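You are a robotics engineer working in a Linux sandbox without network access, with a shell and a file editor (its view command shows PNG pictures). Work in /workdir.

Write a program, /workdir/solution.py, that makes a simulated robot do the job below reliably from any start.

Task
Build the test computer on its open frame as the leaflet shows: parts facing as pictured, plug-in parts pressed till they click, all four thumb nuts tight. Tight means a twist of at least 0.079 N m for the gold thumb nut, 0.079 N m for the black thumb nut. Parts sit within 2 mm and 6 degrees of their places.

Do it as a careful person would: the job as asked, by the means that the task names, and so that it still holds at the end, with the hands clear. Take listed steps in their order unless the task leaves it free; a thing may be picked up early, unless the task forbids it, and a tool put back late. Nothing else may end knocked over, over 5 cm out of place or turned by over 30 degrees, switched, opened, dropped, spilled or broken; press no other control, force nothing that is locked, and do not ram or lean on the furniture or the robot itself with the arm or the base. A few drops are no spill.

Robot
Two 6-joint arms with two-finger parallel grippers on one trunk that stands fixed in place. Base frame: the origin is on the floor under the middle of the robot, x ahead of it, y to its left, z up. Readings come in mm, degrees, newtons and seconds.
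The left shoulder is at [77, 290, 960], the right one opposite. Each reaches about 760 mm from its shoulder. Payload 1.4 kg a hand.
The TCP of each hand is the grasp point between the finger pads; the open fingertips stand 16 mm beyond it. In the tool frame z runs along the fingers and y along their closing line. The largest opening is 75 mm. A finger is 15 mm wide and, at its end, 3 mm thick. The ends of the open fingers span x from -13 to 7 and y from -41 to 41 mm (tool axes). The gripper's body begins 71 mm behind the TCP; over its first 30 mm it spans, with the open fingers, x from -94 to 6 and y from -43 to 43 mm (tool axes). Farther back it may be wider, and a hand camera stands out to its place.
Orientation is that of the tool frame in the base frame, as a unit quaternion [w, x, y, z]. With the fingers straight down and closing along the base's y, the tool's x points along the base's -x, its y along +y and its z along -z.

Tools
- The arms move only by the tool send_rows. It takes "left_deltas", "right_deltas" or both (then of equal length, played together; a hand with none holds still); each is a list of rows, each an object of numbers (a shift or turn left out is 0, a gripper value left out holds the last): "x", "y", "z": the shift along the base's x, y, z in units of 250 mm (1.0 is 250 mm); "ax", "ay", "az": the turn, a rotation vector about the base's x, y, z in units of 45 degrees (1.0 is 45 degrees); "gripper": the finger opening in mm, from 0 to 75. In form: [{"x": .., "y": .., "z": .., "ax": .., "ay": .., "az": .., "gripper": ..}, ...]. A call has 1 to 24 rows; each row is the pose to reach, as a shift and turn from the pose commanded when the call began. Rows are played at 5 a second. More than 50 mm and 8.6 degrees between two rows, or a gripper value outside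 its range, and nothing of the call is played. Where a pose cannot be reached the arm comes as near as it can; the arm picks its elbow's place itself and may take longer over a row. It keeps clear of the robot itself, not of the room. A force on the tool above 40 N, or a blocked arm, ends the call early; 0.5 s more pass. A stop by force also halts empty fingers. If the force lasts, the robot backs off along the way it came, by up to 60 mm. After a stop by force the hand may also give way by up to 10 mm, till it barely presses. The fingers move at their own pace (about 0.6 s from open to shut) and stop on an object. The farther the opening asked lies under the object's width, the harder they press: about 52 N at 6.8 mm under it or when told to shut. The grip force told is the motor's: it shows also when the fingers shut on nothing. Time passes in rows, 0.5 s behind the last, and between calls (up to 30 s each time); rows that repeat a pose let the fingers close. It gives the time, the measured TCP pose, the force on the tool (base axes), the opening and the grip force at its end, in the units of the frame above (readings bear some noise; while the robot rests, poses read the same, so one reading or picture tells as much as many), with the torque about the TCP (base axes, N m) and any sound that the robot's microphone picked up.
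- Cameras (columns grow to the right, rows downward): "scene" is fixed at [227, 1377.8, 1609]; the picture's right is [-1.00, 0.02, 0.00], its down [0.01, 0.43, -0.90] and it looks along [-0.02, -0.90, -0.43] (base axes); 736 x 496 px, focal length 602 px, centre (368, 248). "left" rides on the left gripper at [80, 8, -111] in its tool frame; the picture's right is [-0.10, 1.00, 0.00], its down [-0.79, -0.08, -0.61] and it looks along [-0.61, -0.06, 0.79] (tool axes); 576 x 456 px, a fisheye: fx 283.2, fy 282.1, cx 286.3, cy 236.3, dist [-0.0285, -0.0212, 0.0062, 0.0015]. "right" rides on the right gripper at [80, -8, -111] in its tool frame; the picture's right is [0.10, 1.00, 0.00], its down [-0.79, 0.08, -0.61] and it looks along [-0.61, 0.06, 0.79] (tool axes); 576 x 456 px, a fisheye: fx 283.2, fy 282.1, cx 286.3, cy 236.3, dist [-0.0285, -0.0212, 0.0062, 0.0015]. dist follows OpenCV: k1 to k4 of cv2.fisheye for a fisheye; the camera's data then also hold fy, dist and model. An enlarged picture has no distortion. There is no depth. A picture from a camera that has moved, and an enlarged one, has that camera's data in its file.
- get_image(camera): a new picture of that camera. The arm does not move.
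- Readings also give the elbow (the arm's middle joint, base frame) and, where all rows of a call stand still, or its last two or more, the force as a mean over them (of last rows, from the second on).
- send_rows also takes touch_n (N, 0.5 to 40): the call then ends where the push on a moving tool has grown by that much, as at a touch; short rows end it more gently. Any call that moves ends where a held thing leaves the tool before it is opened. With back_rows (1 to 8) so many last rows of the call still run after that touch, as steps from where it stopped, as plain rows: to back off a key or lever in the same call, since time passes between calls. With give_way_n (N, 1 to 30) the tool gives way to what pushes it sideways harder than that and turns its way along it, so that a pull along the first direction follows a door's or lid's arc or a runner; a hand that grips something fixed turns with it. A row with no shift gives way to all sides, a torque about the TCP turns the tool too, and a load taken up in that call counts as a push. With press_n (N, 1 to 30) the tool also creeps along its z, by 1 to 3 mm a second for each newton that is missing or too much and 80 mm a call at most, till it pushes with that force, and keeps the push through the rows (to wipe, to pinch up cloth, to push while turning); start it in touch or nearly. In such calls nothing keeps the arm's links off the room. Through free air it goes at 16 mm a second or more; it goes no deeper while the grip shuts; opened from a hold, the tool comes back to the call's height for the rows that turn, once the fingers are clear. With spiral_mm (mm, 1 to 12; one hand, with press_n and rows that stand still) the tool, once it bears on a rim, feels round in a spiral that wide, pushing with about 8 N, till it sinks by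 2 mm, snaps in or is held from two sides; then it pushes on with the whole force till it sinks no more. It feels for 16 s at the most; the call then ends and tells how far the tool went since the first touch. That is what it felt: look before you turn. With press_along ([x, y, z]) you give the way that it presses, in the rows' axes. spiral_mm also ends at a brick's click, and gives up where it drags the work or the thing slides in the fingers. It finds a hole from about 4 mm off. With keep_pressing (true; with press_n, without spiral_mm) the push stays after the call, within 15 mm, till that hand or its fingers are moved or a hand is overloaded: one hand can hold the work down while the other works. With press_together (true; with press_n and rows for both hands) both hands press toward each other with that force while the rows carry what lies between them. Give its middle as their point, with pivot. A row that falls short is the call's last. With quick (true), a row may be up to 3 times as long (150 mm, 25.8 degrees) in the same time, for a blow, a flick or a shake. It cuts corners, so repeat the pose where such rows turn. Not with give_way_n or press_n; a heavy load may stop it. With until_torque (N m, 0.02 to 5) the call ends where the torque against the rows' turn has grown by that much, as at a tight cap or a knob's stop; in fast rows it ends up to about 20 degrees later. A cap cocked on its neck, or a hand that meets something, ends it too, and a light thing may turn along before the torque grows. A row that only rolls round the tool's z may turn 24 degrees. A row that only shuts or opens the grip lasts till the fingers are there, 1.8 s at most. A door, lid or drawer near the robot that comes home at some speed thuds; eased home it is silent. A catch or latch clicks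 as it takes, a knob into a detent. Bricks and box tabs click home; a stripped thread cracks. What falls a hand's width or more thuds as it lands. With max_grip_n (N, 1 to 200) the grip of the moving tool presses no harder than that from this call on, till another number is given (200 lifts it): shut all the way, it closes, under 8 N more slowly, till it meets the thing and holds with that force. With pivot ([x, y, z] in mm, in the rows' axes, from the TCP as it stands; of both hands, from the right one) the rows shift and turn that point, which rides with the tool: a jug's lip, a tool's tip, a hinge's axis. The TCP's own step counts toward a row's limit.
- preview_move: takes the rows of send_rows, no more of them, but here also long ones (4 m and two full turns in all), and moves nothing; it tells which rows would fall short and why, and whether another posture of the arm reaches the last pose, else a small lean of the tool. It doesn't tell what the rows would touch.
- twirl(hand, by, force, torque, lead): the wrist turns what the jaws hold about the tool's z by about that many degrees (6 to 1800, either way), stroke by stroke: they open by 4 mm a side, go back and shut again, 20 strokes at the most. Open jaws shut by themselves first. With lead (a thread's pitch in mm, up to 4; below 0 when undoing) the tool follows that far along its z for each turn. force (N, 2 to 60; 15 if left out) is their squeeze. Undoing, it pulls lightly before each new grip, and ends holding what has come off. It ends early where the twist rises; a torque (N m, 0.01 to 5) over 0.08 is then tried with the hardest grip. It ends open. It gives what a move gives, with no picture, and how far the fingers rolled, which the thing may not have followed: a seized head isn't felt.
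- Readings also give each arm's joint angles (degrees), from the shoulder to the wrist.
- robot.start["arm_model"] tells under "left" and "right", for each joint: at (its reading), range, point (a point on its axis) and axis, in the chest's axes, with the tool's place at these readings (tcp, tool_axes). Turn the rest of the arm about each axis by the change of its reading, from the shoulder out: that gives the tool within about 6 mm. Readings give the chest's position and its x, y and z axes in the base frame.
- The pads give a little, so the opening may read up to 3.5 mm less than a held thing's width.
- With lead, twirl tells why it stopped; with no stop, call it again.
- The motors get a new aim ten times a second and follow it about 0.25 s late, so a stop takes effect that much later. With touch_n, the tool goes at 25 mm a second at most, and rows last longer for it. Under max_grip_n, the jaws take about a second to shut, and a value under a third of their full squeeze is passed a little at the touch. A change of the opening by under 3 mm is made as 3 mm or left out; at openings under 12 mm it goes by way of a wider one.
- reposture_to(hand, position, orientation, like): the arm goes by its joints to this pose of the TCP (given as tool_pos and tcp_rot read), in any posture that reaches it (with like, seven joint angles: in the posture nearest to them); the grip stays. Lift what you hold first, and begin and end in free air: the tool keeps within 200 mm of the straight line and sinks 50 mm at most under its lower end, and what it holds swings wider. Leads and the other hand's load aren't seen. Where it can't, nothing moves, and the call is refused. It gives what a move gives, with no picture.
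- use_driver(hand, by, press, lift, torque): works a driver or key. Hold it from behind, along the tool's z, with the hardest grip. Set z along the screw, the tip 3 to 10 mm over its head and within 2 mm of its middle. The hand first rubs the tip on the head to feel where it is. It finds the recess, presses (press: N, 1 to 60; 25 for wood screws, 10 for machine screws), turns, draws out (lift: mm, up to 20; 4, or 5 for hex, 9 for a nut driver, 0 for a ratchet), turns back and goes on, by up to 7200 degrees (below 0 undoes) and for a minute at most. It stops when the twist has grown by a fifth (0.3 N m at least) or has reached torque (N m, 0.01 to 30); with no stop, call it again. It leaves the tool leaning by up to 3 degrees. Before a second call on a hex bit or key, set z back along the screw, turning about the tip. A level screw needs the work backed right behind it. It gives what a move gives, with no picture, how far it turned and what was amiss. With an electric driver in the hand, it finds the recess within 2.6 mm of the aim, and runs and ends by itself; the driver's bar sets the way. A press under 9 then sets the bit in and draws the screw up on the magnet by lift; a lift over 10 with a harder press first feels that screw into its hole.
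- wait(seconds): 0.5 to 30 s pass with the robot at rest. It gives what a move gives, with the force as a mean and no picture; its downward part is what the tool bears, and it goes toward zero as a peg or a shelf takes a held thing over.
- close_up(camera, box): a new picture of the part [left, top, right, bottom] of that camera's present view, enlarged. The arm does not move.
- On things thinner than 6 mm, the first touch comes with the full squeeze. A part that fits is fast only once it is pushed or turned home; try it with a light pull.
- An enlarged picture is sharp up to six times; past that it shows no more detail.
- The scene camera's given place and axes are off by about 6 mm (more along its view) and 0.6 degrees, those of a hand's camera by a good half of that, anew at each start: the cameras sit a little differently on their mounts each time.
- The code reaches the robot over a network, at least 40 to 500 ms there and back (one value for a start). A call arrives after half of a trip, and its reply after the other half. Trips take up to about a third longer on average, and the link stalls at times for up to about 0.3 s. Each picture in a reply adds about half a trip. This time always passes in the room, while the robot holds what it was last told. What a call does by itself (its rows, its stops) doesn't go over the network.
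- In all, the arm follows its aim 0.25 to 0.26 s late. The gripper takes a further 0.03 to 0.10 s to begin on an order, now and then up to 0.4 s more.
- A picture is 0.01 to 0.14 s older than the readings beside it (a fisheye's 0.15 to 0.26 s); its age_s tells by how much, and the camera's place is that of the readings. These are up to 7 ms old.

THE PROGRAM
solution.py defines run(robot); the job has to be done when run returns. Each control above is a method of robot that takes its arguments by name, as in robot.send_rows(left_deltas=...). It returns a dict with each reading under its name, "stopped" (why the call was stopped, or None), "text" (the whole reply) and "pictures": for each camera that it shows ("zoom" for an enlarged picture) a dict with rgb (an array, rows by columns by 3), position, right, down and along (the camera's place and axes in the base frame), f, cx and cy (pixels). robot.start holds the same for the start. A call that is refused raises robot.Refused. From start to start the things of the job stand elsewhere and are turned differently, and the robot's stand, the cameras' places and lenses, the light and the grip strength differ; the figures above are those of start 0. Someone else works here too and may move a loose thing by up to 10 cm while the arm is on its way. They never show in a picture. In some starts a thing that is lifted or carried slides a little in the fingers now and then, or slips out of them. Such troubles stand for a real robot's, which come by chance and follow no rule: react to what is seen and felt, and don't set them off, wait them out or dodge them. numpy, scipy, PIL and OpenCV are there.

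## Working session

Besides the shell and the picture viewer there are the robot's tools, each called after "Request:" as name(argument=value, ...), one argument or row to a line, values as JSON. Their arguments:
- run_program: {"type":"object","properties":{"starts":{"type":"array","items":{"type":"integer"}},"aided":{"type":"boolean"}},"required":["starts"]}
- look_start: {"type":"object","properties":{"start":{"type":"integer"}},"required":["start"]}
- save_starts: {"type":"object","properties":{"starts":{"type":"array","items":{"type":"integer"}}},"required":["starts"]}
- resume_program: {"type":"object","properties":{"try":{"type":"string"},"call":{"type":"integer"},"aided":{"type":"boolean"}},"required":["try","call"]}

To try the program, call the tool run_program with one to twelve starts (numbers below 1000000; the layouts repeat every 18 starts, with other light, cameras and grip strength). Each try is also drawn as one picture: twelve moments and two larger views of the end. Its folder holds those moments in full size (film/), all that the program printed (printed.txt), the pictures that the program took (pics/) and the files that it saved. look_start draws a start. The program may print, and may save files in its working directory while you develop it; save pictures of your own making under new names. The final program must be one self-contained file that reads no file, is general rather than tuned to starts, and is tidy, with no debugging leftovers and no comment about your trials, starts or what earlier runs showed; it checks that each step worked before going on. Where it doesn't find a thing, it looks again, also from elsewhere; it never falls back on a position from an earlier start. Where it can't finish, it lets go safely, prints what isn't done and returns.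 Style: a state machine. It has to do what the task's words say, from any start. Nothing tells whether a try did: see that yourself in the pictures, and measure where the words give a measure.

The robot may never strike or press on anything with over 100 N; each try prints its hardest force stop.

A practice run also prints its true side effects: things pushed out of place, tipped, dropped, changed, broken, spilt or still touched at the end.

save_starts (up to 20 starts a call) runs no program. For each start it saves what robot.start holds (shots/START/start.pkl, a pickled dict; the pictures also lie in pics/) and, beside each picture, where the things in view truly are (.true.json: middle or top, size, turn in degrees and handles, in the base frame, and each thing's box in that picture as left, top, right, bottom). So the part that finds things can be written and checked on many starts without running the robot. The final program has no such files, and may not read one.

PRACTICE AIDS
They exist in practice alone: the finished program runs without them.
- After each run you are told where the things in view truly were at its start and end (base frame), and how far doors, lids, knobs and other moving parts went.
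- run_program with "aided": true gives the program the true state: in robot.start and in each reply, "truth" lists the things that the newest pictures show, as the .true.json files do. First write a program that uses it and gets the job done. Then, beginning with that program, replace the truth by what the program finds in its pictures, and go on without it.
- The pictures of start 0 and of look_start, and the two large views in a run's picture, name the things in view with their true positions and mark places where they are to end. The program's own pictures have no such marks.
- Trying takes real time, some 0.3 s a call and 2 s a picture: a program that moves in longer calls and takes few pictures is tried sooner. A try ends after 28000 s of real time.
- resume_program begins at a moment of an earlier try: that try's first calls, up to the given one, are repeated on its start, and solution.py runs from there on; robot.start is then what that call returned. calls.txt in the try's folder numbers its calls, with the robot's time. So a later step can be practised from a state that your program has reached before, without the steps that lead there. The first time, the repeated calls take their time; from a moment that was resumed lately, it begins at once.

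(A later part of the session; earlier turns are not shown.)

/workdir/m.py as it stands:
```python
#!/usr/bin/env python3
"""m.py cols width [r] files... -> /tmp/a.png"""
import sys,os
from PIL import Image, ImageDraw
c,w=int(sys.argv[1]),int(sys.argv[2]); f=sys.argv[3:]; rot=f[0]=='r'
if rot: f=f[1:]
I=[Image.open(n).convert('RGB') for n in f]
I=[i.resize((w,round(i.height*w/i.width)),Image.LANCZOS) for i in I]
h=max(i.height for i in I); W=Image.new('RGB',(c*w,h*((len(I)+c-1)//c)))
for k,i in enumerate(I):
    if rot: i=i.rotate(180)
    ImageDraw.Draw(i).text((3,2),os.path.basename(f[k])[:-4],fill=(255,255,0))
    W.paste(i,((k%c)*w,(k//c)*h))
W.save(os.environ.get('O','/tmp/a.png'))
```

```bash
cd /workdir; cat src/f_arm.py
```

```text
# ---------------------------------------------------------------------- arms

SHUT_TIPS = oblong((-5.9, 6.6), (-2.8, 2.8), TIP)


class Trouble(Exception):
    """A step did not go as it should."""


class Ear:
    """Counts the push fits that have clicked home and not popped out again, and keeps where a hand was at the last pop."""

    def __init__(self):
        self.clicks, self.popped = 0, None


class Arm:
    """One arm. Poses given to it are true ones: it allows for calibration, friction, load and soft joints."""

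    STIFFNESS = np.array([80.0, 80.0, 80.0, 10.0, 10.0, 10.0]) * 1000 * np.pi / 180
    LAG = np.array([0.25, 0.75, 0.6, 0.55, 0.45, 0.33])
    RUN_UP = np.array([0.35, 0.8, 0.8, 0.8, 0.7, 0.7])
    PACE = np.array([0.2, 0.12, 0.12, 0.16, 0.2, 1.0])

    def __init__(self, robot, side, belief, ear):
        self.robot, self.side, self.chain, self.ear = robot, side, Chain(side), ear
        self.posture, self.clicked = Posture(np.zeros(6), np.zeros(6)), False
        self.note(robot.start)
        self.aim = self.posture.q.copy()
        self.lens = View(robot.start["pictures"][side])
        self.calibration = Calibration(self.chain, inverse(self.chain.tool(self.aim)) @ self.lens.read, belief)
        self.leads = np.array([-self.LAG, self.LAG])
        self.resting = self.chain.joints(pose((350, 430 * self.chain.mirror, 1000), hand_axes(10 * self.chain.mirror, 8)))
        self.goal, self.load, self.gain, self.oriented, self.watching = self.aim.copy(), None, np.ones(3), False, False

    @property
    def tool(self):
        return self.calibration.tool(self.posture)

    @property
    def eye(self):
        return self.calibration.eye(self.posture)

    def note(self, reply):
        w, x, y, z = reply[self.side + "_tcp_rot"]
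        self.posture.q = self.chain.joints(pose(reply[self.side + "_tool_pos"], Rotation.from_quat((x, y, z, w)).as_matrix()))
        self.opening, self.force = reply[self.side + "_gripper_width"], np.array(reply[self.side + "_ft_force"])
        self.moment = np.array(reply[self.side + "_moment"])
        self.reply, self.heard = reply, " ".join(line for line in reply["text"].splitlines() if line.startswith("heard"))
        for sound in re.findall("click|snap|pop", self.heard):
            self.clicked = sound != "pop"
            self.ear.clicks += 1 if self.clicked else -1
            self.ear.popped = self.ear.popped if self.clicked else self.tool[:3, 3]

    def picture(self, box=None):
        """A picture, or an enlarged part of one, taken while the arm is at rest."""
        for _ in range(4):
            if box is None:
                picture = self.robot.get_image(camera=self.side)["pictures"][self.side]
            else:
                picture = self.robot.close_up(camera=self.side, box=[float(edge) for edge in box])["pictures"]["zoom"]
            view, before = View(picture, gain=self.gain), self.posture.q
            self.posture.q = self.chain.joints(view.read @ inverse(self.calibration.mount))
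            if np.abs(self.posture.q - before).max() < 0.4:
                break
            trace("swinging", self.posture.q - before)
        self.calibration.wander(1.0)
        view.eye = self.eye
        return view

    def yielding(self, q, force, point):
        """Degrees that the joints give way to a force at a point in the tool frame."""
        points, hinges, tool = self.chain.links(q)
        return (np.cross(apply(tool, point) - points, force) * hinges).sum(1) / self.STIFFNESS

    def command(self, q, way):
        """The joint command under which the arm stops at q when it comes from a given side."""
        aim = q + self.leads.mean(0) + way * (self.leads[1] - self.leads[0]) / 2
        if self.load is not None:
            aim = aim + self.yielding(q, UP * self.load.kind.weight, apply(self.load.local, self.load.kind.centre))
        return aim

    def play(self, aims, opening=None, **options):
        """Sends joint commands as rows."""
        aims = [np.clip(aim, np.maximum(JOINT_LOW, (-180, -180, LEAST_BEND - 6.0, -180, -180, -180)) + 0.1, JOINT_HIGH - 0.1) for aim in aims]
        longest = np.array([46.0, 8.2]) * (3 if options.get("quick") else 1)
        tools = [self.chain.tool(aim) for aim in (self.aim, *aims)]
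        counts = [math.floor((gap(a, b) / longest).max()) + 1 for a, b in zip(tools, tools[1:])]
        aims = [aim for a, b, count in zip([self.aim, *aims], aims, counts) for aim in np.linspace(a, b, count + 1)[1:]]
        while aims:
            part, aims, start = aims[:24], aims[24:], self.chain.tool(self.aim)
            steps = [np.r_[(tool[:3, 3] - start[:3, 3]) / 250, turn_of(tool[:3, :3] @ start[:3, :3].T) / 45]
                     for tool in map(self.chain.tool, part)]
            rows = [dict(zip(("x", "y", "z", "ax", "ay", "az"), map(float, step))) for step in steps]
            if opening is not None:
                rows[0]["gripper"] = opening
            self.note(self.robot.send_rows(**{self.side + "_deltas": rows}, **options))
            self.calibration.wander(np.abs(part[-1] - self.aim).max())
            for aim in part:
                self.posture.trend = np.clip(self.posture.trend + (aim - self.aim) / self.LAG, -1, 1)
                self.aim = aim
            if self.reply["stopped"] or "out of reach" in self.reply["text"]:
                reason = self.reply["stopped"] or "out of reach"
                self.relax()
                raise Trouble(f"the {self.side} arm was stopped: {reason}")

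    def relax(self):
        """Makes the present pose the commanded one."""
        self.aim, self.goal = self.posture.q.copy(), self.posture.q.copy()
        tool = self.chain.tool(self.aim)
        x, y, z, w = Rotation.from_matrix(tool[:3, :3]).as_quat()
        self.note(self.robot.reposture_to(hand=self.side, position=tool[:3, 3].tolist(), orientation=[w, x, y, z]))

    def timed(self, aims, speed):
        """Rows along a string of commands, of so many millimetres at most, that go gently at the ends and near full stretch."""
        aims = np.array([self.aim, *aims])
        shares = np.linspace(0, 1, 9)[1:, None]
        fine = np.vstack([aims[:1], *(a + shares * (b - a) for a, b in zip(aims, aims[1:]))])
        tools = [self.chain.tool(q) for q in fine]
        steps = np.c_[[gap(a, b) for a, b in zip(tools, tools[1:])], np.abs(np.diff(fine, axis=0))]
        limits = np.r_[speed, min(7.5, speed / 3), np.maximum(speed * self.PACE, 1.5)]
        stretched = steps[:, 4] / np.interp(fine[1:, 2], (30, 55), (1.1, 5.0))
        clock = np.cumsum(np.r_[0.0, np.maximum((steps / limits).max(1), stretched) + 1e-9])
        count = math.ceil(clock[-1]) + 2
        pace = np.minimum(np.minimum(np.arange(1, count + 1), np.arange(count, 0, -1)), 3.0)
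        pace = np.full(count, 1.0) if count < 5 else pace
        while clock[-1] * pace.max() / pace.sum() > 1.0:
            pace = np.insert(pace, len(pace) // 2, pace.max())
        moments = np.cumsum(pace) / pace.sum() * clock[-1]
        rows = np.stack([np.interp(moments, clock, joint) for joint in fine.T], 1)
        return [*rows, rows[-1]]

    def commands(self, path):
        """Commands for a string of joint positions, each leading in the direction in which the joint moves."""
        aims, way, last = [], self.posture.trend, self.goal
        for q in path:
            way = np.clip(way + (q - last) / 0.1, -1, 1)
            aims.append(self.command(q, way))
            last = q
        return aims

    def follow(self, path, speed=40.0):
        rows = self.timed(self.commands(path), speed)
        self.play(rows + rows[-1:] * 2 * (speed > 20))
        self.goal = path[-1]

    def line(self, start, end):
        """Joint positions along the straight way between two poses."""
        count = math.ceil(max(gap(start, end)) / 8) + 1
        return [self.reaching(blend(start, end, share)) for share in np.linspace(0, 1, count + 1)[1:]]

    def reaching(self, tool):
        """The joint position for a pose. Where the arm is too short, the hand leans out about its own or its load's foot."""
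        def leaning(angle):
            return self.calibration.exact(turned_about(tool, foot, turn(angle * axis)))

        def spare(angle):
            q = leaning(angle)
            return min(q[2] - LEAST_BEND, JOINT_HIGH[3] - 1.0 - q[3])

        points = apply(tool, SHUT_TIPS if self.load is None else apply(self.load.local, self.load.shape.corners))
        foot, axis = points[points[:, 2] < points[:, 2].min() + 4.0].mean(0), unit(np.cross(tool[:3, 3] - self.chain.base, UP))
        return within_range(leaning(brentq(spare, 0.0, 30.0, xtol=0.02) if spare(0.0) < 0 < spare(30.0) else 0.0))

    def slide(self, tool, speed=12.0):
        self.follow(self.line(self.tool, tool), speed)

    def approach(self, tool, back):
        """Comes to a pose from a little way back, with every joint running up from a known side."""
        start = within_range(self.calibration.exact(shifted(tool, back)))
        step = self.calibration.exact(tool) - start
        way = np.where(np.abs(step) > 0.15, np.sign(step), (1, 1, 1, 1, 1, self.chain.mirror))
        q = self.calibration.exact(tool, way)
        behind = q - way * np.maximum(np.abs(step), self.RUN_UP)
        first, second, last = self.command(behind, -way), self.command(behind, way), self.command(q, way)
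        count = max(4, math.ceil(norm(back) / 6))
        rows = self.timed([first], 15.0) + [second + (last - second) * share for share in np.linspace(0, 1, count + 1)]
        self.play([*rows, last])
        self.goal = q
        if (self.tool - tool)[:3, 3] @ unit(back) < 2.5:
            self.learn_leads(q, (way > 0).astype(int))

    def learn_leads(self, q, side):
        effect = self.chain.jacobian(q) * np.repeat((1.0, 2.5), 3)[:, None]
        miss = np.clip(np.linalg.solve(effect.T @ effect + 0.8 * np.eye(6), effect.T @ effect @ (q - self.posture.q)), -1, 1)
        self.leads[side, np.arange(6)] += 0.5 * miss
        self.leads[1 - side, np.arange(6)] += 0.2 * miss
        self.leads = np.clip(self.leads, [-2.4 * self.LAG, 0 * self.LAG], [0 * self.LAG, 2.4 * self.LAG])

    def strength(self, q, point, way=-UP):
        """The hardest push at a point in the tool frame that the soft joints can keep up."""
        give = self.yielding(q, 20.0 * way, point)
        far, wide = gap(self.chain.tool(q), self.chain.tool(q + give))
        return 20.0 * min(112.0 / far, 18.5 / wide, 9.7 / abs(give[1]))

    def push(self, tool, force, point, rows=5):
        """Aims at a pose and leans toward it with a force that acts at a point in the tool frame."""
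        q = self.calibration.exact(tool)
        aim = self.command(q, np.zeros(6)) + self.yielding(q, force, point)
        far, wide = gap(self.chain.tool(self.aim), self.chain.tool(aim))
        rows = max(rows, math.ceil(max(far / 30, wide / 5)))
        self.play([self.aim + (aim - self.aim) * share for share in (*np.linspace(0, 1, rows + 1)[1:], 1.0)])
        self.goal = self.posture.q.copy()

    def thrust(self, tool, force, point):
        """Raises a push for a moment to more than the arm can keep up."""
        q = self.calibration.exact(tool)
        top = self.command(q, np.zeros(6)) + self.yielding(q, force, point)
        far, wide = gap(self.chain.tool(self.aim), self.chain.tool(top))
        rise = np.linspace(self.aim, top, math.ceil(max(far / 130, wide / 23)) + 1)
        self.play([*rise[1:], top, top, *rise[-2::-1], self.aim], quick=True)
        self.goal = self.posture.q.copy()

    def haul(self, path, force, point):
        """Moves along joint positions against a force."""
        forces = np.broadcast_to(force, (len(path), 3))
        aims = [aim + self.yielding(q, load, point) for aim, q, load in zip(self.commands(path), path, forces)]
        self.play(self.timed(aims, 6.0))
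        self.goal = self.posture.q.copy()

    def stir(self, tool, radius, force, point):
        """Presses down at a pose while going round it in ever smaller circles."""
        angles = np.radians(np.arange(0, 22 * 50, 50))
        ways = np.c_[np.cos(angles), np.sin(angles), 0 * angles]
        sizes = np.linspace(1.0, 0.25, len(ways))
        path = [self.calibration.exact(shifted(tool, radius * size * way)) for size, way in zip(sizes, ways)]
        forces = [force * (0.25 * size * np.cross(UP, way) - UP) for size, way in zip(sizes, ways)]
        aims = [aim + self.yielding(q, load, point) for aim, q, load in zip(self.commands(path), path, forces)]
        q = self.calibration.exact(tool)
        self.play([*aims, *[self.command(q, np.zeros(6)) + self.yielding(q, -force * UP, point)] * 2])
        self.goal = self.posture.q.copy()

    def spin(self, tool, angle, step, force=np.zeros(3), middle=None, opening=None):
        """Turns the hand from a pose about a vertical axis, by so many degrees a row, after setting the fingers."""
        count, middle = math.ceil(abs(angle) / step), tool[:3, 3] if middle is None else middle
        shares = np.r_[0.5, np.arange(1.5, count + 1), count + 1] / (count + 1)
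        path = [self.calibration.exact(turned_about(tool, middle, rz(angle * share))) for share in shares]
        aims = [aim + self.yielding(q, force, np.zeros(3)) for aim, q in zip(self.commands(path), path)]
        self.play([self.aim] * (opening is not None) + [*aims, aims[-1]], opening, quick=step > 7)
        self.goal = path[-1]

    def holds(self, width):
        """Whether the shut fingers stand far enough apart to have a thing of some width between them."""
        return self.opening > max(0.85 * width - 1.5, width - 7.0)

    def grip(self, opening):
        self.note(self.robot.send_rows(**{self.side + "_deltas": [{"gripper": float(np.clip(opening, 0, 75))}] * 2}))


def drawn_in(q):
    """Joint positions with an overstretched elbow bent a little, without turning the hand."""
    short = np.maximum(LEAST_BEND - q[..., 2:3], 0.0)
    return q + short * (0, 0, 1, -1, 0, 0) + np.minimum(short, LEAST_BEND - STRAIGHT) / 2 * (0, -1, 0, 1, 0, 0)


def within_range(q):
    """The nearest joint position that the arm can take."""
    return np.clip(drawn_in(q), JOINT_LOW, JOINT_HIGH)
```

```bash
cd /workdir; ls runs/065_start44 | head -20; ./m.py 3 560 runs/065_start44/m170.jpg runs/065_start44/m176.jpg runs/065_start44/m178.jpg runs/065_start44/m187.jpg runs/065_start44/m182.jpg runs/065_start44/m184.jpg; cat src/d_parts.py
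```

```text
calls.txt
ck0000.pkl
ck0000.txt
ck0059.pkl
ck0059.txt
ck0067.pkl
ck0067.txt
ck0072.pkl
ck0072.txt
ck0077.pkl
ck0077.txt
ck0081.pkl
ck0081.txt
ck0085.pkl
ck0085.txt
ck0096.pkl
ck0096.txt
ck0104.pkl
ck0104.txt
ck0115.pkl


# --------------------------------------------------------------------- kinds

class Pinch:
    """Two opposite faces for the fingers: their middle, the direction across them, their measures and a cost."""

    def __init__(self, middle, across, width, length, height, bites=(7.0, 13.0, 22.0), up=UP, cost=0.0):
        self.middle, self.across, self.width, self.cost = np.array(middle, float), np.array(across, float), width, cost
        self.face = np.array([np.cross(up, across), up], float)
        self.size, self.bites = np.array([length, height], float), bites


class Mark:
    """A telling colour of a shape, where it is and about how much of it shows."""

    def __init__(self, shape, colour):
        marked = [solid for solid in shape.solids if np.abs(solid.colour - colour).max() < 25]
        areas = np.array([ConvexHull(solid.corners).area for solid in marked])
        self.colour, self.patch = colour, min(areas.sum() / 4, 1.5 * shape.radius ** 2)
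        self.at = marked[areas.argmax()].corners.mean(0) if areas.max() > 0.4 * areas.sum() else shape.middle


class Kind:
    """A sort of thing: its shape, telling colours, weight in newtons, how often it repeats round z and where to press it."""

    def __init__(self, shape, colours, weight, pinches=(), repeats=1, centre=None, rests=None, crown=(0, 0), bored=False):
        self.shape, self.weight, self.pinches, self.repeats, self.bored = shape, weight, pinches, repeats, bored
        self.marks = [Mark(shape, colour) for colour in np.reshape(colours, (-1, 3)).astype(float)]
        self.centre = shape.middle if centre is None else np.array(centre, float)
        self.rests = rests or self.find_rests()
        above = np.array([(*crown, 150.0)]) + [(x, y, 0) for x in (-3, 0, 3) for y in (-3, 0, 3)]
        self.crown = np.array([*crown, 150 - min(150, *(shape.cast(point, -UP[None])[0][0] for point in above))])

    def skin(self):
        """Points on its outside, for checking that it is carried clear."""
        hull = ConvexHull(self.shape.corners)
        sides = self.shape.corners[np.vstack([hull.simplices[:, :2], hull.simplices[:, 1:], hull.simplices[:, ::2]])]
        points = np.vstack([self.shape.corners[hull.vertices], points_along(sides, 6.0)[0]])
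        return points[spaced(points, range(len(points)), 9.0, 400)]

    def stands(self):
        """The poses in which it may be left. A small thing may also be left leaning, to fall onto its foot."""
        turns = [pose(axes=rz(angle)) for angle in range(0, 360, 360 // min(self.repeats, 4))]
        stands = [rest @ each for rest in self.rests for each in ([pose()] if rest[2, 2] > 0.99 else turns) if rest[2, 2] > -0.9]
        leaning = [pose(axes=turn(21.0 * rz(angle)[:, 0])) for angle in range(0, 360, 90) if self.shape.radius < 20]
        return stands, [raised(frame, -apply(frame, self.shape.corners)[:, 2].min()) for frame in leaning]

    def find_rests(self):
        """The poses in which it lies firmly on a level top, upright ones first."""
        hull = ConvexHull(self.shape.corners)
        rests, seen = [], []
        for plane in sorted(hull.equations, key=lambda plane: plane[2]):
            down = plane[:3]
            key = np.r_[down[2], math.hypot(*down[:2]) * np.exp(1j * self.repeats * math.atan2(down[1], down[0]))]
            if any(np.abs(key - other).max() < 0.1 for other in seen):
                continue
            hinge = np.cross(down, -UP) if abs(down[2]) < 0.9999 else np.array([1.0, 0.0, 0.0])
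            rest = pose(axes=turn(unit(hinge) * math.degrees(math.acos(np.clip(-down[2], -1, 1)))))
            centre, corners = apply(rest, self.centre), apply(rest, self.shape.corners)
            floor = corners[:, 2].min()
            foot = cv2.convexHull(corners[corners[:, 2] < floor + 0.1, :2].astype(np.float32))
            if cv2.pointPolygonTest(foot, tuple(centre[:2]), True) > 0.09 * (centre[2] - floor):
                seen.append(key)
                rests.append(shifted(rest, (-centre[0], -centre[1], -floor)))
        return rests


ALONG_X, ALONG_Y = (1, 0, 0), (0, 1, 0)


def square_pinches(width, zs):
    return [Pinch((0, 0, sum(zs) / 2), across, width, width, zs[1] - zs[0]) for across in (ALONG_X, ALONG_Y)]


def nut_kind(colour):
    pinches = [Pinch((0, 0, 6.8), rz(angle)[:, 0], 13.5, 13.5, 13.5, (7.0, 10.0)) for angle in range(0, 180, 15)]
    return Kind(nut_model(colour), colour, 0.1, pinches, 16, bored=True)


def catalogue():
    spacers = [Pinch((x, y, PLATE_TOP + 5), rz(angle)[:, 0], 8.5, 9, 10, (7.5,)) for x, y in STUDS for angle in (0, 60, 120)]
    board = [Pinch((-53.5, 0, 3.5), ry(-lean)[:, 0], 27.3, 50, 7, (6.0 - 0.28 * lean,), ry(-lean)[:, 2], 5.0 * lean) for lean in (0, 3, 5)]
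    cooler = [Pinch((0, 0, 70.6), ALONG_X, 35.8, 79.8, 70.3), *square_pinches(37, (0, 13)),
              *(Pinch((0, y, 70.6), UP, 70.3, 50, 35.8, (5.7,), ALONG_X, 2.0) for y in (-6, 0, 6)),
              *(Pinch((x, side * 41.8, 39), ALONG_Y, 3, 26, 14, (10.0, 12.0)) for x in (-28, -30, -32) for side in (1, -1))]
    card = [Pinch((-11, 7.5, 41), ALONG_Y, 16.7, 109, 50), Pinch((-11, 8.3, 41.1), UP, 49.8, 50, 15, (11.0,), ALONG_Y),
            Pinch((0, 0, 34), UP, 68, 50, 3.4, (6.2,), ALONG_Y)]
    processor = [*(Pinch((0, 0, 2.3), across, 40, 26, 4.7, (4.0,)) for across in (ALONG_X, ALONG_Y)),
                 Pinch((0, 0, 2.35), UP, 4.7, 37, 37, (11.0,), ALONG_X)]
    contact_frame = [Pinch((0, 0, 3.5), ALONG_X, 54, 50, 7, (6.0, 8.0)),
                     *(Pinch((0, side * 45, 3.5), ALONG_X, 18, 12, 7, (6.0, 8.0)) for side in (1, -1)),
                     *(Pinch((side * 23, 0, 3.5), UP, 7, 50, 8, (9.0,), ALONG_X) for side in (1, -1))]
    return {
        "frame": Kind(frame_model(), (60, 61, 61), 24.0, spacers),
        "mainboard": Kind(board_model(), GREEN, 3.4, board, centre=(15, 0, 5)),
        "gold nut": nut_kind(GOLD),
        "black nut": nut_kind(BLACK),
        "processor": Kind(processor_model(), (SILVER, GREEN, SCARLET), 0.3, processor),
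        "contact frame": Kind(contact_frame_model(), RED, 0.3, contact_frame, 2),
        "heat sink": Kind(heat_sink_model(), (34, 57, 96), 0.1, square_pinches(20, (0, 17.9)), 4, (0, 0, 7)),
        "power module": Kind(power_model(), ((175, 148, 50), GREY), 0.3, [Pinch((-8, 0.2, 24), ALONG_Y, 8.1, 30, 25),
                                                                          Pinch((0, 0, 5.5), ALONG_X, 50, 8, 11, (6.5,))]),
        "memory": Kind(memory_model(), (94, 72, 140), 0.3, [Pinch((0, 0, 20), ALONG_X, 7, 129, 24),
                                                            Pinch((0, 0, 16.4), UP, 32.8, 50, 6.8, (5.8,), ALONG_X)]),
        "cooler": Kind(cooler_model(), (COPPER, BLACK), 2.5, cooler, centre=(-3, 0, 52)),
        "fan": Kind(fan_model(), (46, 48, 48), 0.8, [Pinch((0, 0, 0), ALONG_X, 25, 80, 80)],
                    rests=[*(pose((0, 0, 40), rx(roll)) for roll in (0, 90, -90, 180)), *(pose((0, 0, 12.5), ry(tilt)) for tilt in (90, -90))]),
        "button": Kind(button_model(), BLACK, 0.1, square_pinches(16, (0.8, 17.1)), 4),
        "drive": Kind(drive_model(), (70, 126, 130), 0.6, [Pinch((0, 0, 50), ALONG_Y, 7, 70, 100),
                                                           Pinch((0, 0, 40), ALONG_X, 70, 7, 50, (6.0,))]),
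        "card": Kind(card_model(), ((128, 60, 62), BLACK), 1.5, card, crown=(0, 9.5)),
    }
```

View /tmp/a.png

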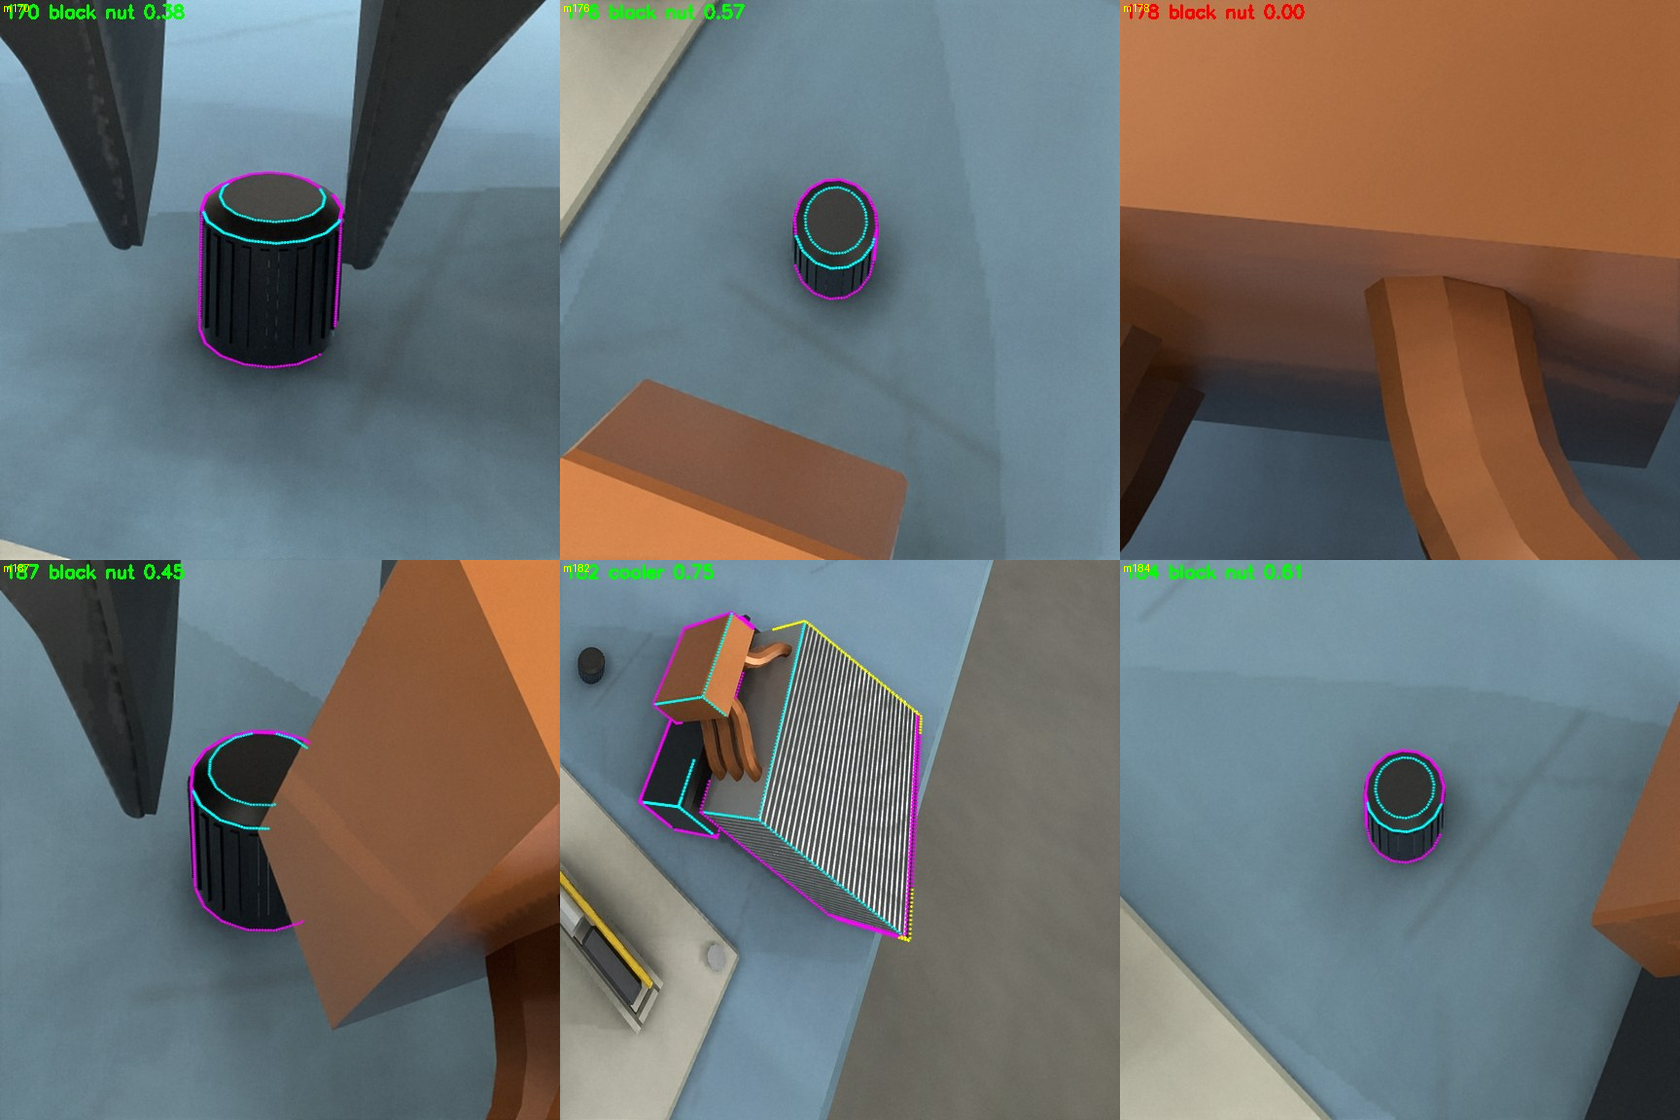

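```bash
cd /workdir; sed -n 1,300p src/h_plan.py
```

```text
# ------------------------------------------------------------------ clearance

def sheet(corners, step):
    """Points spread over a quadrilateral."""
    a, b, c, d = np.array(corners, float)
    rows = np.linspace(0, 1, math.ceil(max(norm(d - a), norm(c - b)) / step) + 1)
    ends = [(a + share * (d - a), b + share * (c - b)) for share in rows]
    return np.vstack([np.linspace(first, last, math.ceil(norm(last - first) / step) + 1) for first, last in ends])


def skin(solid, step):
    """Points spread over the sides of a solid."""
    under, over = np.split(solid.corners, 2)
    sides = [(under[k - 1], under[k], over[k], over[k - 1]) for k in range(len(under))]
    points = np.vstack([sheet(side, step) for side in sides + ([under, over] if len(under) == 4 else [])])
    return points[spaced(points, range(len(points)), step / 2, len(points))]


class Glove:
    """Points on a shut hand, with the way each moves as it opens and the extra margin that it needs."""

    def __init__(self):
        groups = []
        for side in (1, -1):
            for k, (first, second) in enumerate(zip(FINGER_LEVELS, FINGER_LEVELS[1:])):
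                for face in (2, 3):
                    corners = [(x, side * ring[face], ring[0]) for ring, xs in ((first, (first[1], 6.6)), (second, (6.6, second[1])))
                               for x in xs]
                    groups.append((sheet(corners, 5.0 + 5 * k), side, k * (face - 2)))
            groups.append((sheet([(x, side * 25, z) for x, z in ((-94, -52), (7, -52), (7, -66), (-94, -66))], 14), side, 2))
        groups += [(skin(solid, 20.0), 0, 3) for solid in hand_body()]
        self.points = np.vstack([points for points, _, _ in groups])
        self.sides = np.concatenate([np.full(len(points), side) for points, side, _ in groups])
        self.extras = np.concatenate([np.full(len(points), extra) for points, _, extra in groups])
        self.few = np.unique(np.r_[ConvexHull(self.points + np.outer(self.sides, (0, 15, 0))).vertices])
        self.basis = np.c_[self.points, np.ones(len(self.points)), self.sides / 2].T.astype(np.float32)

    def at(self, tools, openings, chosen=slice(None)):
        frames = np.concatenate([tools[:, :3], tools[:, :3, 1:2] * openings[:, None, None]], 2, dtype=np.float32)
        basis = self.basis[:, chosen]
        return (frames.reshape(-1, 5) @ basis).reshape(len(tools), 3, basis.shape[1]).swapaxes(1, 2)


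GLOVE = Glove()


class Relief:
    """The heights of a scene on a millimetre grid, widened by growing margins."""

    CORNER, SIZE = np.array([150, -750]), np.array([850, 1500])
    WIDER, HIGHER = (1, 3, 5, 8, 12, 17), np.array([0.6, 1.0, 1.2, 4.0, 8.0, 12.0])
    GAPS = np.array([2.7, 4.7, 6.7])

    def __init__(self, things, base=None):
        self.plain = np.full(self.SIZE, BENCH_TOP - 200, np.float32) if base is None else base.plain.copy()
        for shape, frame in things:
            for solid in shape.solids:
                self.stamp(solid, frame)

    def maps(self):
        maps, heights = [], self.plain
        for step in range(1, self.WIDER[-1] + 1):
            heights = cv2.dilate(heights, cv2.getStructuringElement(cv2.MORPH_RECT if step % 2 else cv2.MORPH_CROSS, (3, 3)))
            if step in self.WIDER:
                maps.append(heights + np.float32(self.HIGHER[len(maps)]))
        return np.stack(maps)

    def stamp(self, solid, frame):
        corners = apply(frame, solid.corners)[:, :2] - self.CORNER
        low, high = (np.clip(limit, 0, self.SIZE).astype(int) for limit in (corners.min(0), corners.max(0) + 2))
        normals = solid.normals @ frame[:3, :3].T
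        offsets = solid.offsets + normals @ frame[:3, 3] + 0.5 * np.hypot(normals[:, 0], normals[:, 1])
        x, y = (np.arange(a, b) + corner for a, b, corner in zip(low, high, self.CORNER))
        rise = np.where(np.abs(normals[:, 2]) < 1e-5, 1e-5, normals[:, 2])
        bounds = (offsets - np.multiply.outer(x, normals[:, 0])[:, None] - np.multiply.outer(y, normals[:, 1])) / rise
        top, bottom = bounds[..., rise > 0].min(-1), bounds[..., rise < 0].max(-1)
        patch = self.plain[low[0]:high[0], low[1]:high[1]]
        np.maximum(patch, np.where(top >= bottom, top, -np.inf), out=patch)

    @classmethod
    def cells(cls, points):
        x, y = (np.clip(points[..., k] + float(0.5 - cls.CORNER[k]), 0, float(cls.SIZE[k] - 1)).astype(np.int32) for k in (0, 1))
        return x * int(cls.SIZE[1]) + y

    def spaces(self, low, high):
        """For each cell, the distance to the nearest one whose height over the bench lies outside a range."""
        inside = (self.plain > BENCH_TOP + low) & (self.plain < BENCH_TOP + high)
        return cv2.distanceTransform(inside.astype(np.uint8), cv2.DIST_L2, 5)

    def heights(self, points):
        return self.plain.take(self.cells(points))

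    def lowered(self, kind, frames, ray):
        """Poses moved along a ray until they touch the ground."""
        frames, points = frames.copy(), placed(frames, kind.skin)
        for way in (ray / ray[2], ray / ray[2], UP):
            shifts = np.outer((self.heights(points) - points[..., 2]).max(1), way)
            frames[:, :3, 3] += shifts
            points += shifts[:, None]
        return frames

    def clear(self, points, margins):
        layers = np.minimum(margins, len(self.WIDER) - 1).astype(np.int32) * self.plain.size
        return (points[..., 2] >= self.maps.take(self.cells(points) + layers)).all(-1)

    def under(self, motors):
        """Whether it stays below the wrist's housings."""
        points = motors[..., None, :] + np.array([(16, 0, -23), (-16, 0, -23), (0, 16, -23), (0, -16, -23)])
        return (points[..., 2] >= self.maps[-1].take(self.cells(points))).all((-1, -2))

    def room(self, tools, widths, grades=3):
        """For each hand pose, the widest of the finger gaps that is clear from above; -1 for none."""
        room, left = np.full(len(tools), -1), np.arange(len(tools))
        for grade, finger_gap in enumerate(self.GAPS[:grades]):
            for chosen in (GLOVE.few, slice(None)):
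                fits = [self.clear(GLOVE.at(tools[part], np.minimum(widths[part] + 2 * finger_gap, 75), chosen),
                                   GLOVE.extras[chosen] + grade) for part in np.array_split(left, len(left) // 300 + 1)]
                left = left[np.concatenate(fits)]
            room[left] = grade
        return room


# --------------------------------------------------------------------- grasps

STAND_OFF = 55.0


def backed(distance):
    """The step of a hand back along its fingers."""
    return pose((0, 0, -distance))


class Grasps:
    """Tool poses in a thing's own frame, with the widths that the fingers meet, a cost and the widest finger gap for each."""

    def __init__(self, frames, widths, costs, rooms=None):
        self.frames, self.widths, self.costs = np.array(frames), np.array(widths, float), np.array(costs, float)
        self.rooms = np.full(len(self.costs), 2) if rooms is None else np.array(rooms)

    def some(self, chosen):
        return Grasps(self.frames[chosen], self.widths[chosen], self.costs[chosen], self.rooms[chosen])


def grasps_at(pinch, kind):
    """Frame, width and cost of the ways to put the pads on two faces."""
    face, half = pinch.face, pinch.size / 2
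    pad = np.array([(x, z) for z in np.arange(0.5, 27, 1.0) for x in np.arange(6.1, -5.9 - 0.87 * z, -1.0)])
    anchors = [np.zeros(2)] + [sign * half * axis * 0.7 for axis in np.eye(2)[half > 26] for sign in (1, -1)]
    for anchor, angle in itertools.product(anchors, np.radians(np.arange(0, 360, 15))):
        way = np.array([math.sin(angle), -math.cos(angle)])
        behind = (half + np.sign(way) * anchor) / (np.abs(way) + 1e-9)
        entry = int(behind[1] <= behind[0])
        for bite, flip in itertools.product(pinch.bites, (1, -1)):
            axes = np.c_[np.cross(flip * pinch.across, way @ face), flip * pinch.across, way @ face]
            tip = anchor + way * ((bite - 6.3 * abs(way[1 - entry])) / abs(way[entry]) - behind[entry])
            touching = tip + np.outer(pad[:, 0], face @ axes[:, 0]) - np.outer(pad[:, 1], way)
            touching = touching[(np.abs(touching) <= half).all(1)]
            if bite < pinch.size[entry] + 3 and len(touching) >= 30:
                arm = norm(face @ (kind.centre - pinch.middle) - touching.mean(0))
                cost = (36 + 0.12 * arm * min(kind.weight, 4.0) + 0.5 * arm) / math.sqrt(min(len(touching), 300)) - 2.0
                yield pose(pinch.middle + (tip - TIP * way) @ face, axes), pinch.width, cost + pinch.cost


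def own_rooms(shape, frames, widths):
    """For each grasp, the widest of the finger gaps with which the hand slips over a shape; -1 for none."""
    rooms = np.full(len(frames), -1)
    for grade, finger_gap in enumerate(Relief.GAPS):
        good = np.flatnonzero(rooms == grade - 1)
        for back in (0, 12, 26, 45):
            points = GLOVE.at(frames[good] @ backed(back), np.minimum(widths[good] + 2 * finger_gap, 75))
            owner, spot = np.nonzero(((points > shape.low - 8) & (points < shape.high + 8)).all(-1))
            touch = [shape.distance(points[owner[part], spot[part]]) < 0.4 + 2.0 * GLOVE.extras[spot[part]]
                     for part in np.array_split(np.arange(len(owner)), len(owner) // 5000 + 1)]
            good = np.delete(good, owner[np.concatenate(touch)])
        rooms[good] = grade
    return rooms


@functools.lru_cache(maxsize=None)
def grasps_of(kind):
    """The grasps that the hand can slip over the thing along its fingers."""
    grasps = Grasps(*zip(*(grasp for pinch in kind.pinches for grasp in grasps_at(pinch, kind))))
    grasps.rooms = own_rooms(kind.shape, grasps.frames, grasps.widths)
    return grasps.some(grasps.rooms >= 0)


def one_grasp(kind, frame, width):
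    return Grasps([frame], [width], [0.0], np.maximum(own_rooms(kind.shape, frame[None], np.array([width])), 0))


def crowding(grasps):
    """For all pairs of grasps, a cost for the two hands' closeness; infinite where they would meet."""
    grid, corner, step = hand_field()
    result, extras = np.zeros((len(grasps.frames),) * 2), GLOVE.extras[::3]
    points = GLOVE.at(grasps.frames, grasps.widths + 14, slice(None, None, 3))
    for k, (frame, width) in enumerate(zip(grasps.frames, grasps.widths)):
        local = apply(inverse(frame), points)
        local[..., 1] = np.abs(local[..., 1]) - (width / 2 + 7) * (local[..., 2] > -66)
        cells = np.clip(np.rint((local - corner) / step), 0, np.array(grid.shape) - 1).astype(int)
        spare = grid[tuple(np.moveaxis(cells, -1, 0))] - 7.0 - 3.0 * extras
        result[k] = np.where(spare.min(1) > 0, np.maximum(16.0 - spare[:, extras == 3].min(1), 0) / 5, np.inf)
    return result + result.T


@functools.lru_cache(maxsize=None)
def hand_field():
    """Distances from a shut hand on a grid."""
    corner, step = np.array([-140.0, -60.0, -240.0]), 4.0
    cells = np.stack(np.meshgrid(np.arange(72), np.arange(40), np.arange(76), indexing="ij"), -1)
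    shape = hand_shape(0.0)
    return np.array([shape.distance(corner + step * layer.reshape(-1, 3)) for layer in cells]).reshape(72, 40, 76), corner, step


# ---------------------------------------------------------------------- routes

SHALLOWER = np.array([0.0, 1.5, 3.0])


class Move:
    """What to do next with a thing: the arm, its grasp, the thing's pose and the opening to come or go with."""

    def __init__(self, action, arm, grasp, width, place, opening, cost, shift=None):
        self.action, self.arm, self.grasp, self.width = action, arm, grasp, width
        self.place, self.opening, self.cost, self.shift = place, opening, cost, shift


def towed(thing, point, shift, steps=6):
    """The poses of a thing on the bench while one of its points is moved along."""
    frames, frame, gyration = [], thing.pose, 0.57 * thing.shape.radius
    for k in range(steps):
        arm = (point + k * shift / steps - apply(frame, thing.kind.centre)) * (1, 1, 0)
        swing = math.degrees(np.cross(arm, shift / steps)[2] / (arm @ arm + gyration ** 2))
        frame = shifted(turned_about(frame, point + k * shift / steps, rz(swing)), shift / steps)
        frames.append(frame)
    return np.array(frames)


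def lies_flat(fan):
    return abs(fan.pose[2, 0]) > 0.7


def off_trunk(tools):
    """Whether the wrist and the camera keep away from the robot's body."""
    return (placed(tools, np.array([-WRIST_TO_TCP, (95.0, 0.0, -120.0)]))[..., 0] > (170, 200)).all(-1)


class Planner:
    """Finds the cheapest way to bring a thing to a goal, regrasping it on the bench or in the air where needed."""

    REGRASP, HANDOVER = 12.0, 10.0

    def __init__(self, scene):
        self.scene, self.arms = scene, scene.arms

    def reach_costs(self, arm, tools, relief):
        """How awkward tool poses are for an arm; infinite where it can't take them."""
        q = arm.calibration.roughly(tools)
        room = leeway(q)
        good = (room > 1.0) & off_trunk(tools)
        good[good] = relief.under(arm.chain.motors(tools[good], q[good]))
        return np.where(good, 16.0 / (np.maximum(room, 0) + 2.0) + (np.maximum(60.0 - q[..., 2], 0) / 14) ** 2, np.inf)

    def standing_costs(self, grasps, places, relief, upright=1.0, care=1.0, steep=0.4):
        """Cost and finger room for each place, arm and grasp, for a thing that is taken or left from above."""
        tools = places[:, None] @ grasps.frames
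        costs = np.full((len(places), 2, len(grasps.frames)), np.inf)
        where = np.nonzero(tools[..., 2, 2] < -steep)
        tools = tools[where]
        above = tools.copy()
        above[:, 2, 3] += 25.0
        spare = np.array([arm.calibration.leeway(above) for arm in self.arms])
        reach = np.where(spare > -2, [self.reach_costs(arm, tools, relief) for arm in self.arms] + 0.4 * np.maximum(4 - spare, 0), np.inf)
        room = np.full(len(tools), -1)
        useful = np.isfinite(reach).any(0)
        room[useful] = np.minimum(relief.room(tools[useful], grasps.widths[where[1]][useful]), grasps.rooms[where[1]][useful])
        tilt = np.degrees(np.arccos(-np.maximum(tools[:, 2, 2], -1)))
        costs[where[0], :, where[1]] = (care * reach + np.array([2.5, 0.8, 0.0, np.inf])[room] + upright * (tilt / 35) ** 2
                                        + (upright - 1) * (tilt / 35) ** 4).T
        rooms = np.zeros((len(places), len(grasps.frames)), int)
        rooms[where] = room
        return costs, rooms

    def taking_costs(self, grasps, places, relief, whole):
        """The same for a hand that comes and goes along its fingers. whole: the scene with the thing itself."""
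        costs, rooms = self.standing_costs(grasps, places, relief, steep=0.12)
        place, index = np.nonzero(np.isfinite(costs).any(1))
        tools = places[place] @ grasps.frames[index] @ backed(STAND_OFF)
        free = (whole.room(tools, grasps.widths[index] + 2 * Relief.GAPS[rooms[place, index]], 1) >= 0) & off_trunk(tools)
        q = np.array([arm.calibration.roughly(tools) for arm in self.arms])
        free = free & (leeway(drawn_in(q)) > 0) & (q[..., 2] > STRAIGHT + 3.0)
        costs[place, :, index] += np.where(free, 0.3 * np.maximum(LEAST_BEND - q[..., 2], 0.0), np.inf).T
        return costs, rooms

    def free_spots(self, relief, radius, banned=None):
        """Bare places on the mat and the trays with room for a thing: some near each arm and some near both."""
        heights = relief.plain if banned is None else np.maximum(relief.plain, banned.plain)
        space = sum(cv2.distanceTransform((np.abs(heights - floor) < 1.0).astype(np.uint8), cv2.DIST_L2, 5)[::10, ::10]
```

```bash
cd /workdir; cat dev/ck.py; cat dev/replay.py | head -60; sed -n 1,60p dev/harness.py; sed -n 625,632p runs/065_start44/calls.txt | cut -c1-200; ls runs/065_start44 | grep -v "^ck\|^m[0-9]"
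```

```text
# offline checkpoint loading: exec(open('dev/ck.py').read()); job=ck('037',171)
import glob,sys,pickle
exec(''.join(open(f).read() for f in sorted(glob.glob('/workdir/src/*.py'))))
exec(open('/workdir/dev/trace.py').read()); exec(open('/workdir/dev/harness.py').read()); TR['dir']='/tmp'
class _R: start={}; Refused=type('Refused',(Exception,),{})
def ck(run,call): return restore(_R(),run,call)[1]
exec(open('/workdir/dev/tools.py').read())
import json
def loadpic(run,name):
    d=json.load(open('/workdir/runs/%s/pics/%s.json'%(run,name))); d['rgb']=np.array(Image.open('/workdir/runs/%s/pics/%s.png'%(run,name)).convert('RGB')); return d
def pics(run): return sorted((os.path.basename(f)[:-5] for f in glob.glob('/workdir/runs/%s/pics/*.json'%run) if 'true' not in f),key=lambda n:int(n.split('_')[0]))
# offline pictures of a run: job,arm=at_pictures(run,ck_before,ck_after) ; arm.picture() gives recorded or resampled views
exec(open('/workdir/dev/ck.py').read())
def call_pics(run):
    calls=[int(l.split()[0]) for l in open('/workdir/runs/%s/calls.txt'%run) if 'get_image' in l or 'close_up' in l]
    return dict(zip(calls,[n for n in pics(run) if not n.startswith('000')]))
def cks(run): return [(int(l.split()[2]),*l.split(' t=')[0].split(None,4)[3:]) for l in open('/workdir/runs/%s/printed.txt'%run) if l.startswith('== checkpoint')]
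class Fake:
    def __init__(s,side,P): s.side=side; s.P=P
    def get_image(s,camera): return dict(pictures={camera:s.P[0]})
    def close_up(s,camera,box):
        w=View(s.P[0]); w.eye=pose(); l,t,r,b=box
        rays=w.rays(np.array([(l,t),(r,t),(l,b),(r,b),((l+r)/2,t),((l+r)/2,b),(l,(t+b)/2),(r,(t+b)/2)])); fl=rays[:,:2]/np.maximum(rays[:,2:],.2)
        lo,hi=fl.min(0),fl.max(0); f=576/(hi-lo).max(); c=288-f*(lo+hi)/2
        d={k:s.P[0][k] for k in('position','right','down','along')}; d.update(f=f,cx=c[0],cy=c[1],rgb=np.zeros((576,576,3),np.uint8))
        v=View(d); v.eye=pose(); R=v.rays(np.stack(np.meshgrid(np.arange(576),np.arange(576)),-1))
        for p in sorted(s.P,key=lambda p:p['f']):
            u=View(p); u.eye=pose(); px=u.project(R*500); ok=u.shows(px,0.)|(p is s.P[0]); d['rgb'][ok]=sample(p['rgb'],px)[ok]
        return dict(pictures=dict(zoom=d))
def at_pictures(run,a,b):
    names=[n for c,n in call_pics(run).items() if a<c<=b]; side=[n.split('_')[1] for n in names if 'zoom' not in n][0]
    names=names[[k for k,n in enumerate(names) if 'zoom' not in n][0]:]
    job,old=ck(run,b),ck(run,a); arm=job.arms[side=='right']
    for t,o in zip(job.scene.things,old.scene.things):
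        if o.local is None: t.local,t.hand,t.last=None,None,o.last
    arm.robot=Fake(side,[loadpic(run,n) for n in names]); return job,arm
import io, sys, types
class Proxy:
    def __init__(s,robot,n=0): s.t=0; s.text=robot.start.get('text',''); s._r=robot; s.n=n; s.start=robot.start; s.Refused=robot.Refused
    def __getattr__(s,name):
        if name.startswith('_'): raise AttributeError(name)
        f=getattr(s._r,name)
        def g(**k):
            s.n+=1; r=f(**k); s.t=r.get('t',s.t); s.text=r.get('text','')
            h=[l for l in r.get('text','').splitlines() if l.startswith('heard')]
            if h or r.get('stopped') or 'out of reach' in r.get('text',''): print('   #%d %s %s %s'%(s.n,name,h,r.get('stopped')),[l for l in r['text'].splitlines() if 'reach' in l or 'body' in l])
            return r
        return g
G=globals()
class Pk(pickle.Pickler):
    def persistent_id(s,o):
        if isinstance(o,Proxy): return 'robot'
        if isinstance(o,type) and G.get(o.__name__) is o and o.__module__==G['__name__']: return 'class:'+o.__name__
        if 'Kind' in G and isinstance(o,Kind) and getattr(o,'key',None): return 'kind:'+o.key
        if isinstance(o,np.ndarray) and o.size>200000: return 'none'
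        if isinstance(o,Relief): return 'none'
class Up(pickle.Unpickler):
    def persistent_load(s,p):
        if p=='robot': return s.robot
        if p=='none': return None
        if p.startswith('kind:'): return s.kinds[p[5:]]
        return G[p[6:]]
def save(robot,obj,tag=''):
    for n,k in obj.scene.kinds.items(): k.key=n
    with open('ck%04d.pkl'%robot.n,'wb') as f: Pk(f).dump((obj,TR['n']))
    open('ck%04d.txt'%robot.n,'w').write(robot.text)
    print('== checkpoint',robot.n,tag)
def restore(robot,run,call):
    robot=Proxy(robot,call)
    u=Up(open(glob.glob('/workdir/runs/%s*/ck%04d.pkl'%(run,call))[0],'rb')); u.robot=robot; u.kinds=catalogue()
    obj,TR['n']=u.load()
    obj.scene.__dict__.pop('bare',None); obj.scene.bench.shape=joined([(obj.scene.mat,pose()),*trays()])
    for t in obj.scene.things:
        if getattr(t,'last',None) is not None and t.last.ndim==1: t.last=pose(t.last)
    for o,d in [(obj,dict(failed=None,start_afresh=False,hand=None,lookouts=20,examinations=0,coaxings=0,set_aside=[]))]+[(t,dict(last=None,certain=True)) for t in obj.scene.things]+EXTRA(obj):
        for k,v in d.items(): o.__dict__.setdefault(k,v)
    if not hasattr(obj.scene,'ear'):
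        obj.scene.ear=Ear(); obj.scene.fitted={}; obj.pressed_again=[]
        for a in obj.arms: a.ear=obj.scene.ear
    for t in obj.scene.things:
        if t is not obj.scene.computer: t.shape=t.kind.shape
    return robot,obj
import glob
def where(scene):
    for t in scene.things: print('  %-14s'%t.name,None if t.local is None else ((t.middle-scene.bench.pose[:3,3]).round(1).tolist(),round(heading(t.pose)),round(lean(t.pose))),t.seen)
def rel(K,thing,local):
    d=inverse(K.scene.computer.pose@local)@thing.pose; return 'rel %s %s'%(d[:3,3].round(2),turn_of(d).round(1))
def snap(K,A,points,margin=20):
    v=K.scene.zoom(A,points,margin); TR['n']+=1; cv2.imwrite('m%03d.jpg'%TR['n'],np.clip(v.rgb,0,255).astype(np.uint8)[::-1,::-1,::-1]); print('snap',TR['n'])

def drive(robot,job,until=None,stop_on_trouble=True,skip=(),patience=99,cap=4200):
    """runs the state machine with checkpoints"""
    t0=time.time()
    while job.state is not None:
        st=job.state
        if st=='choose' and job.troubles>=patience and job.steps:
625 1473.4 s send_rows
626 1476.0 s send_rows
627 1476.2 s close_up
628 1479.9 s send_rows
629 1482.8 s send_rows
630 1485.6 s send_rows
631 1488.5 s send_rows
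632 1488.7 s close_up
calls.txt
film
film.png
pics
printed.txt
solution.py
```

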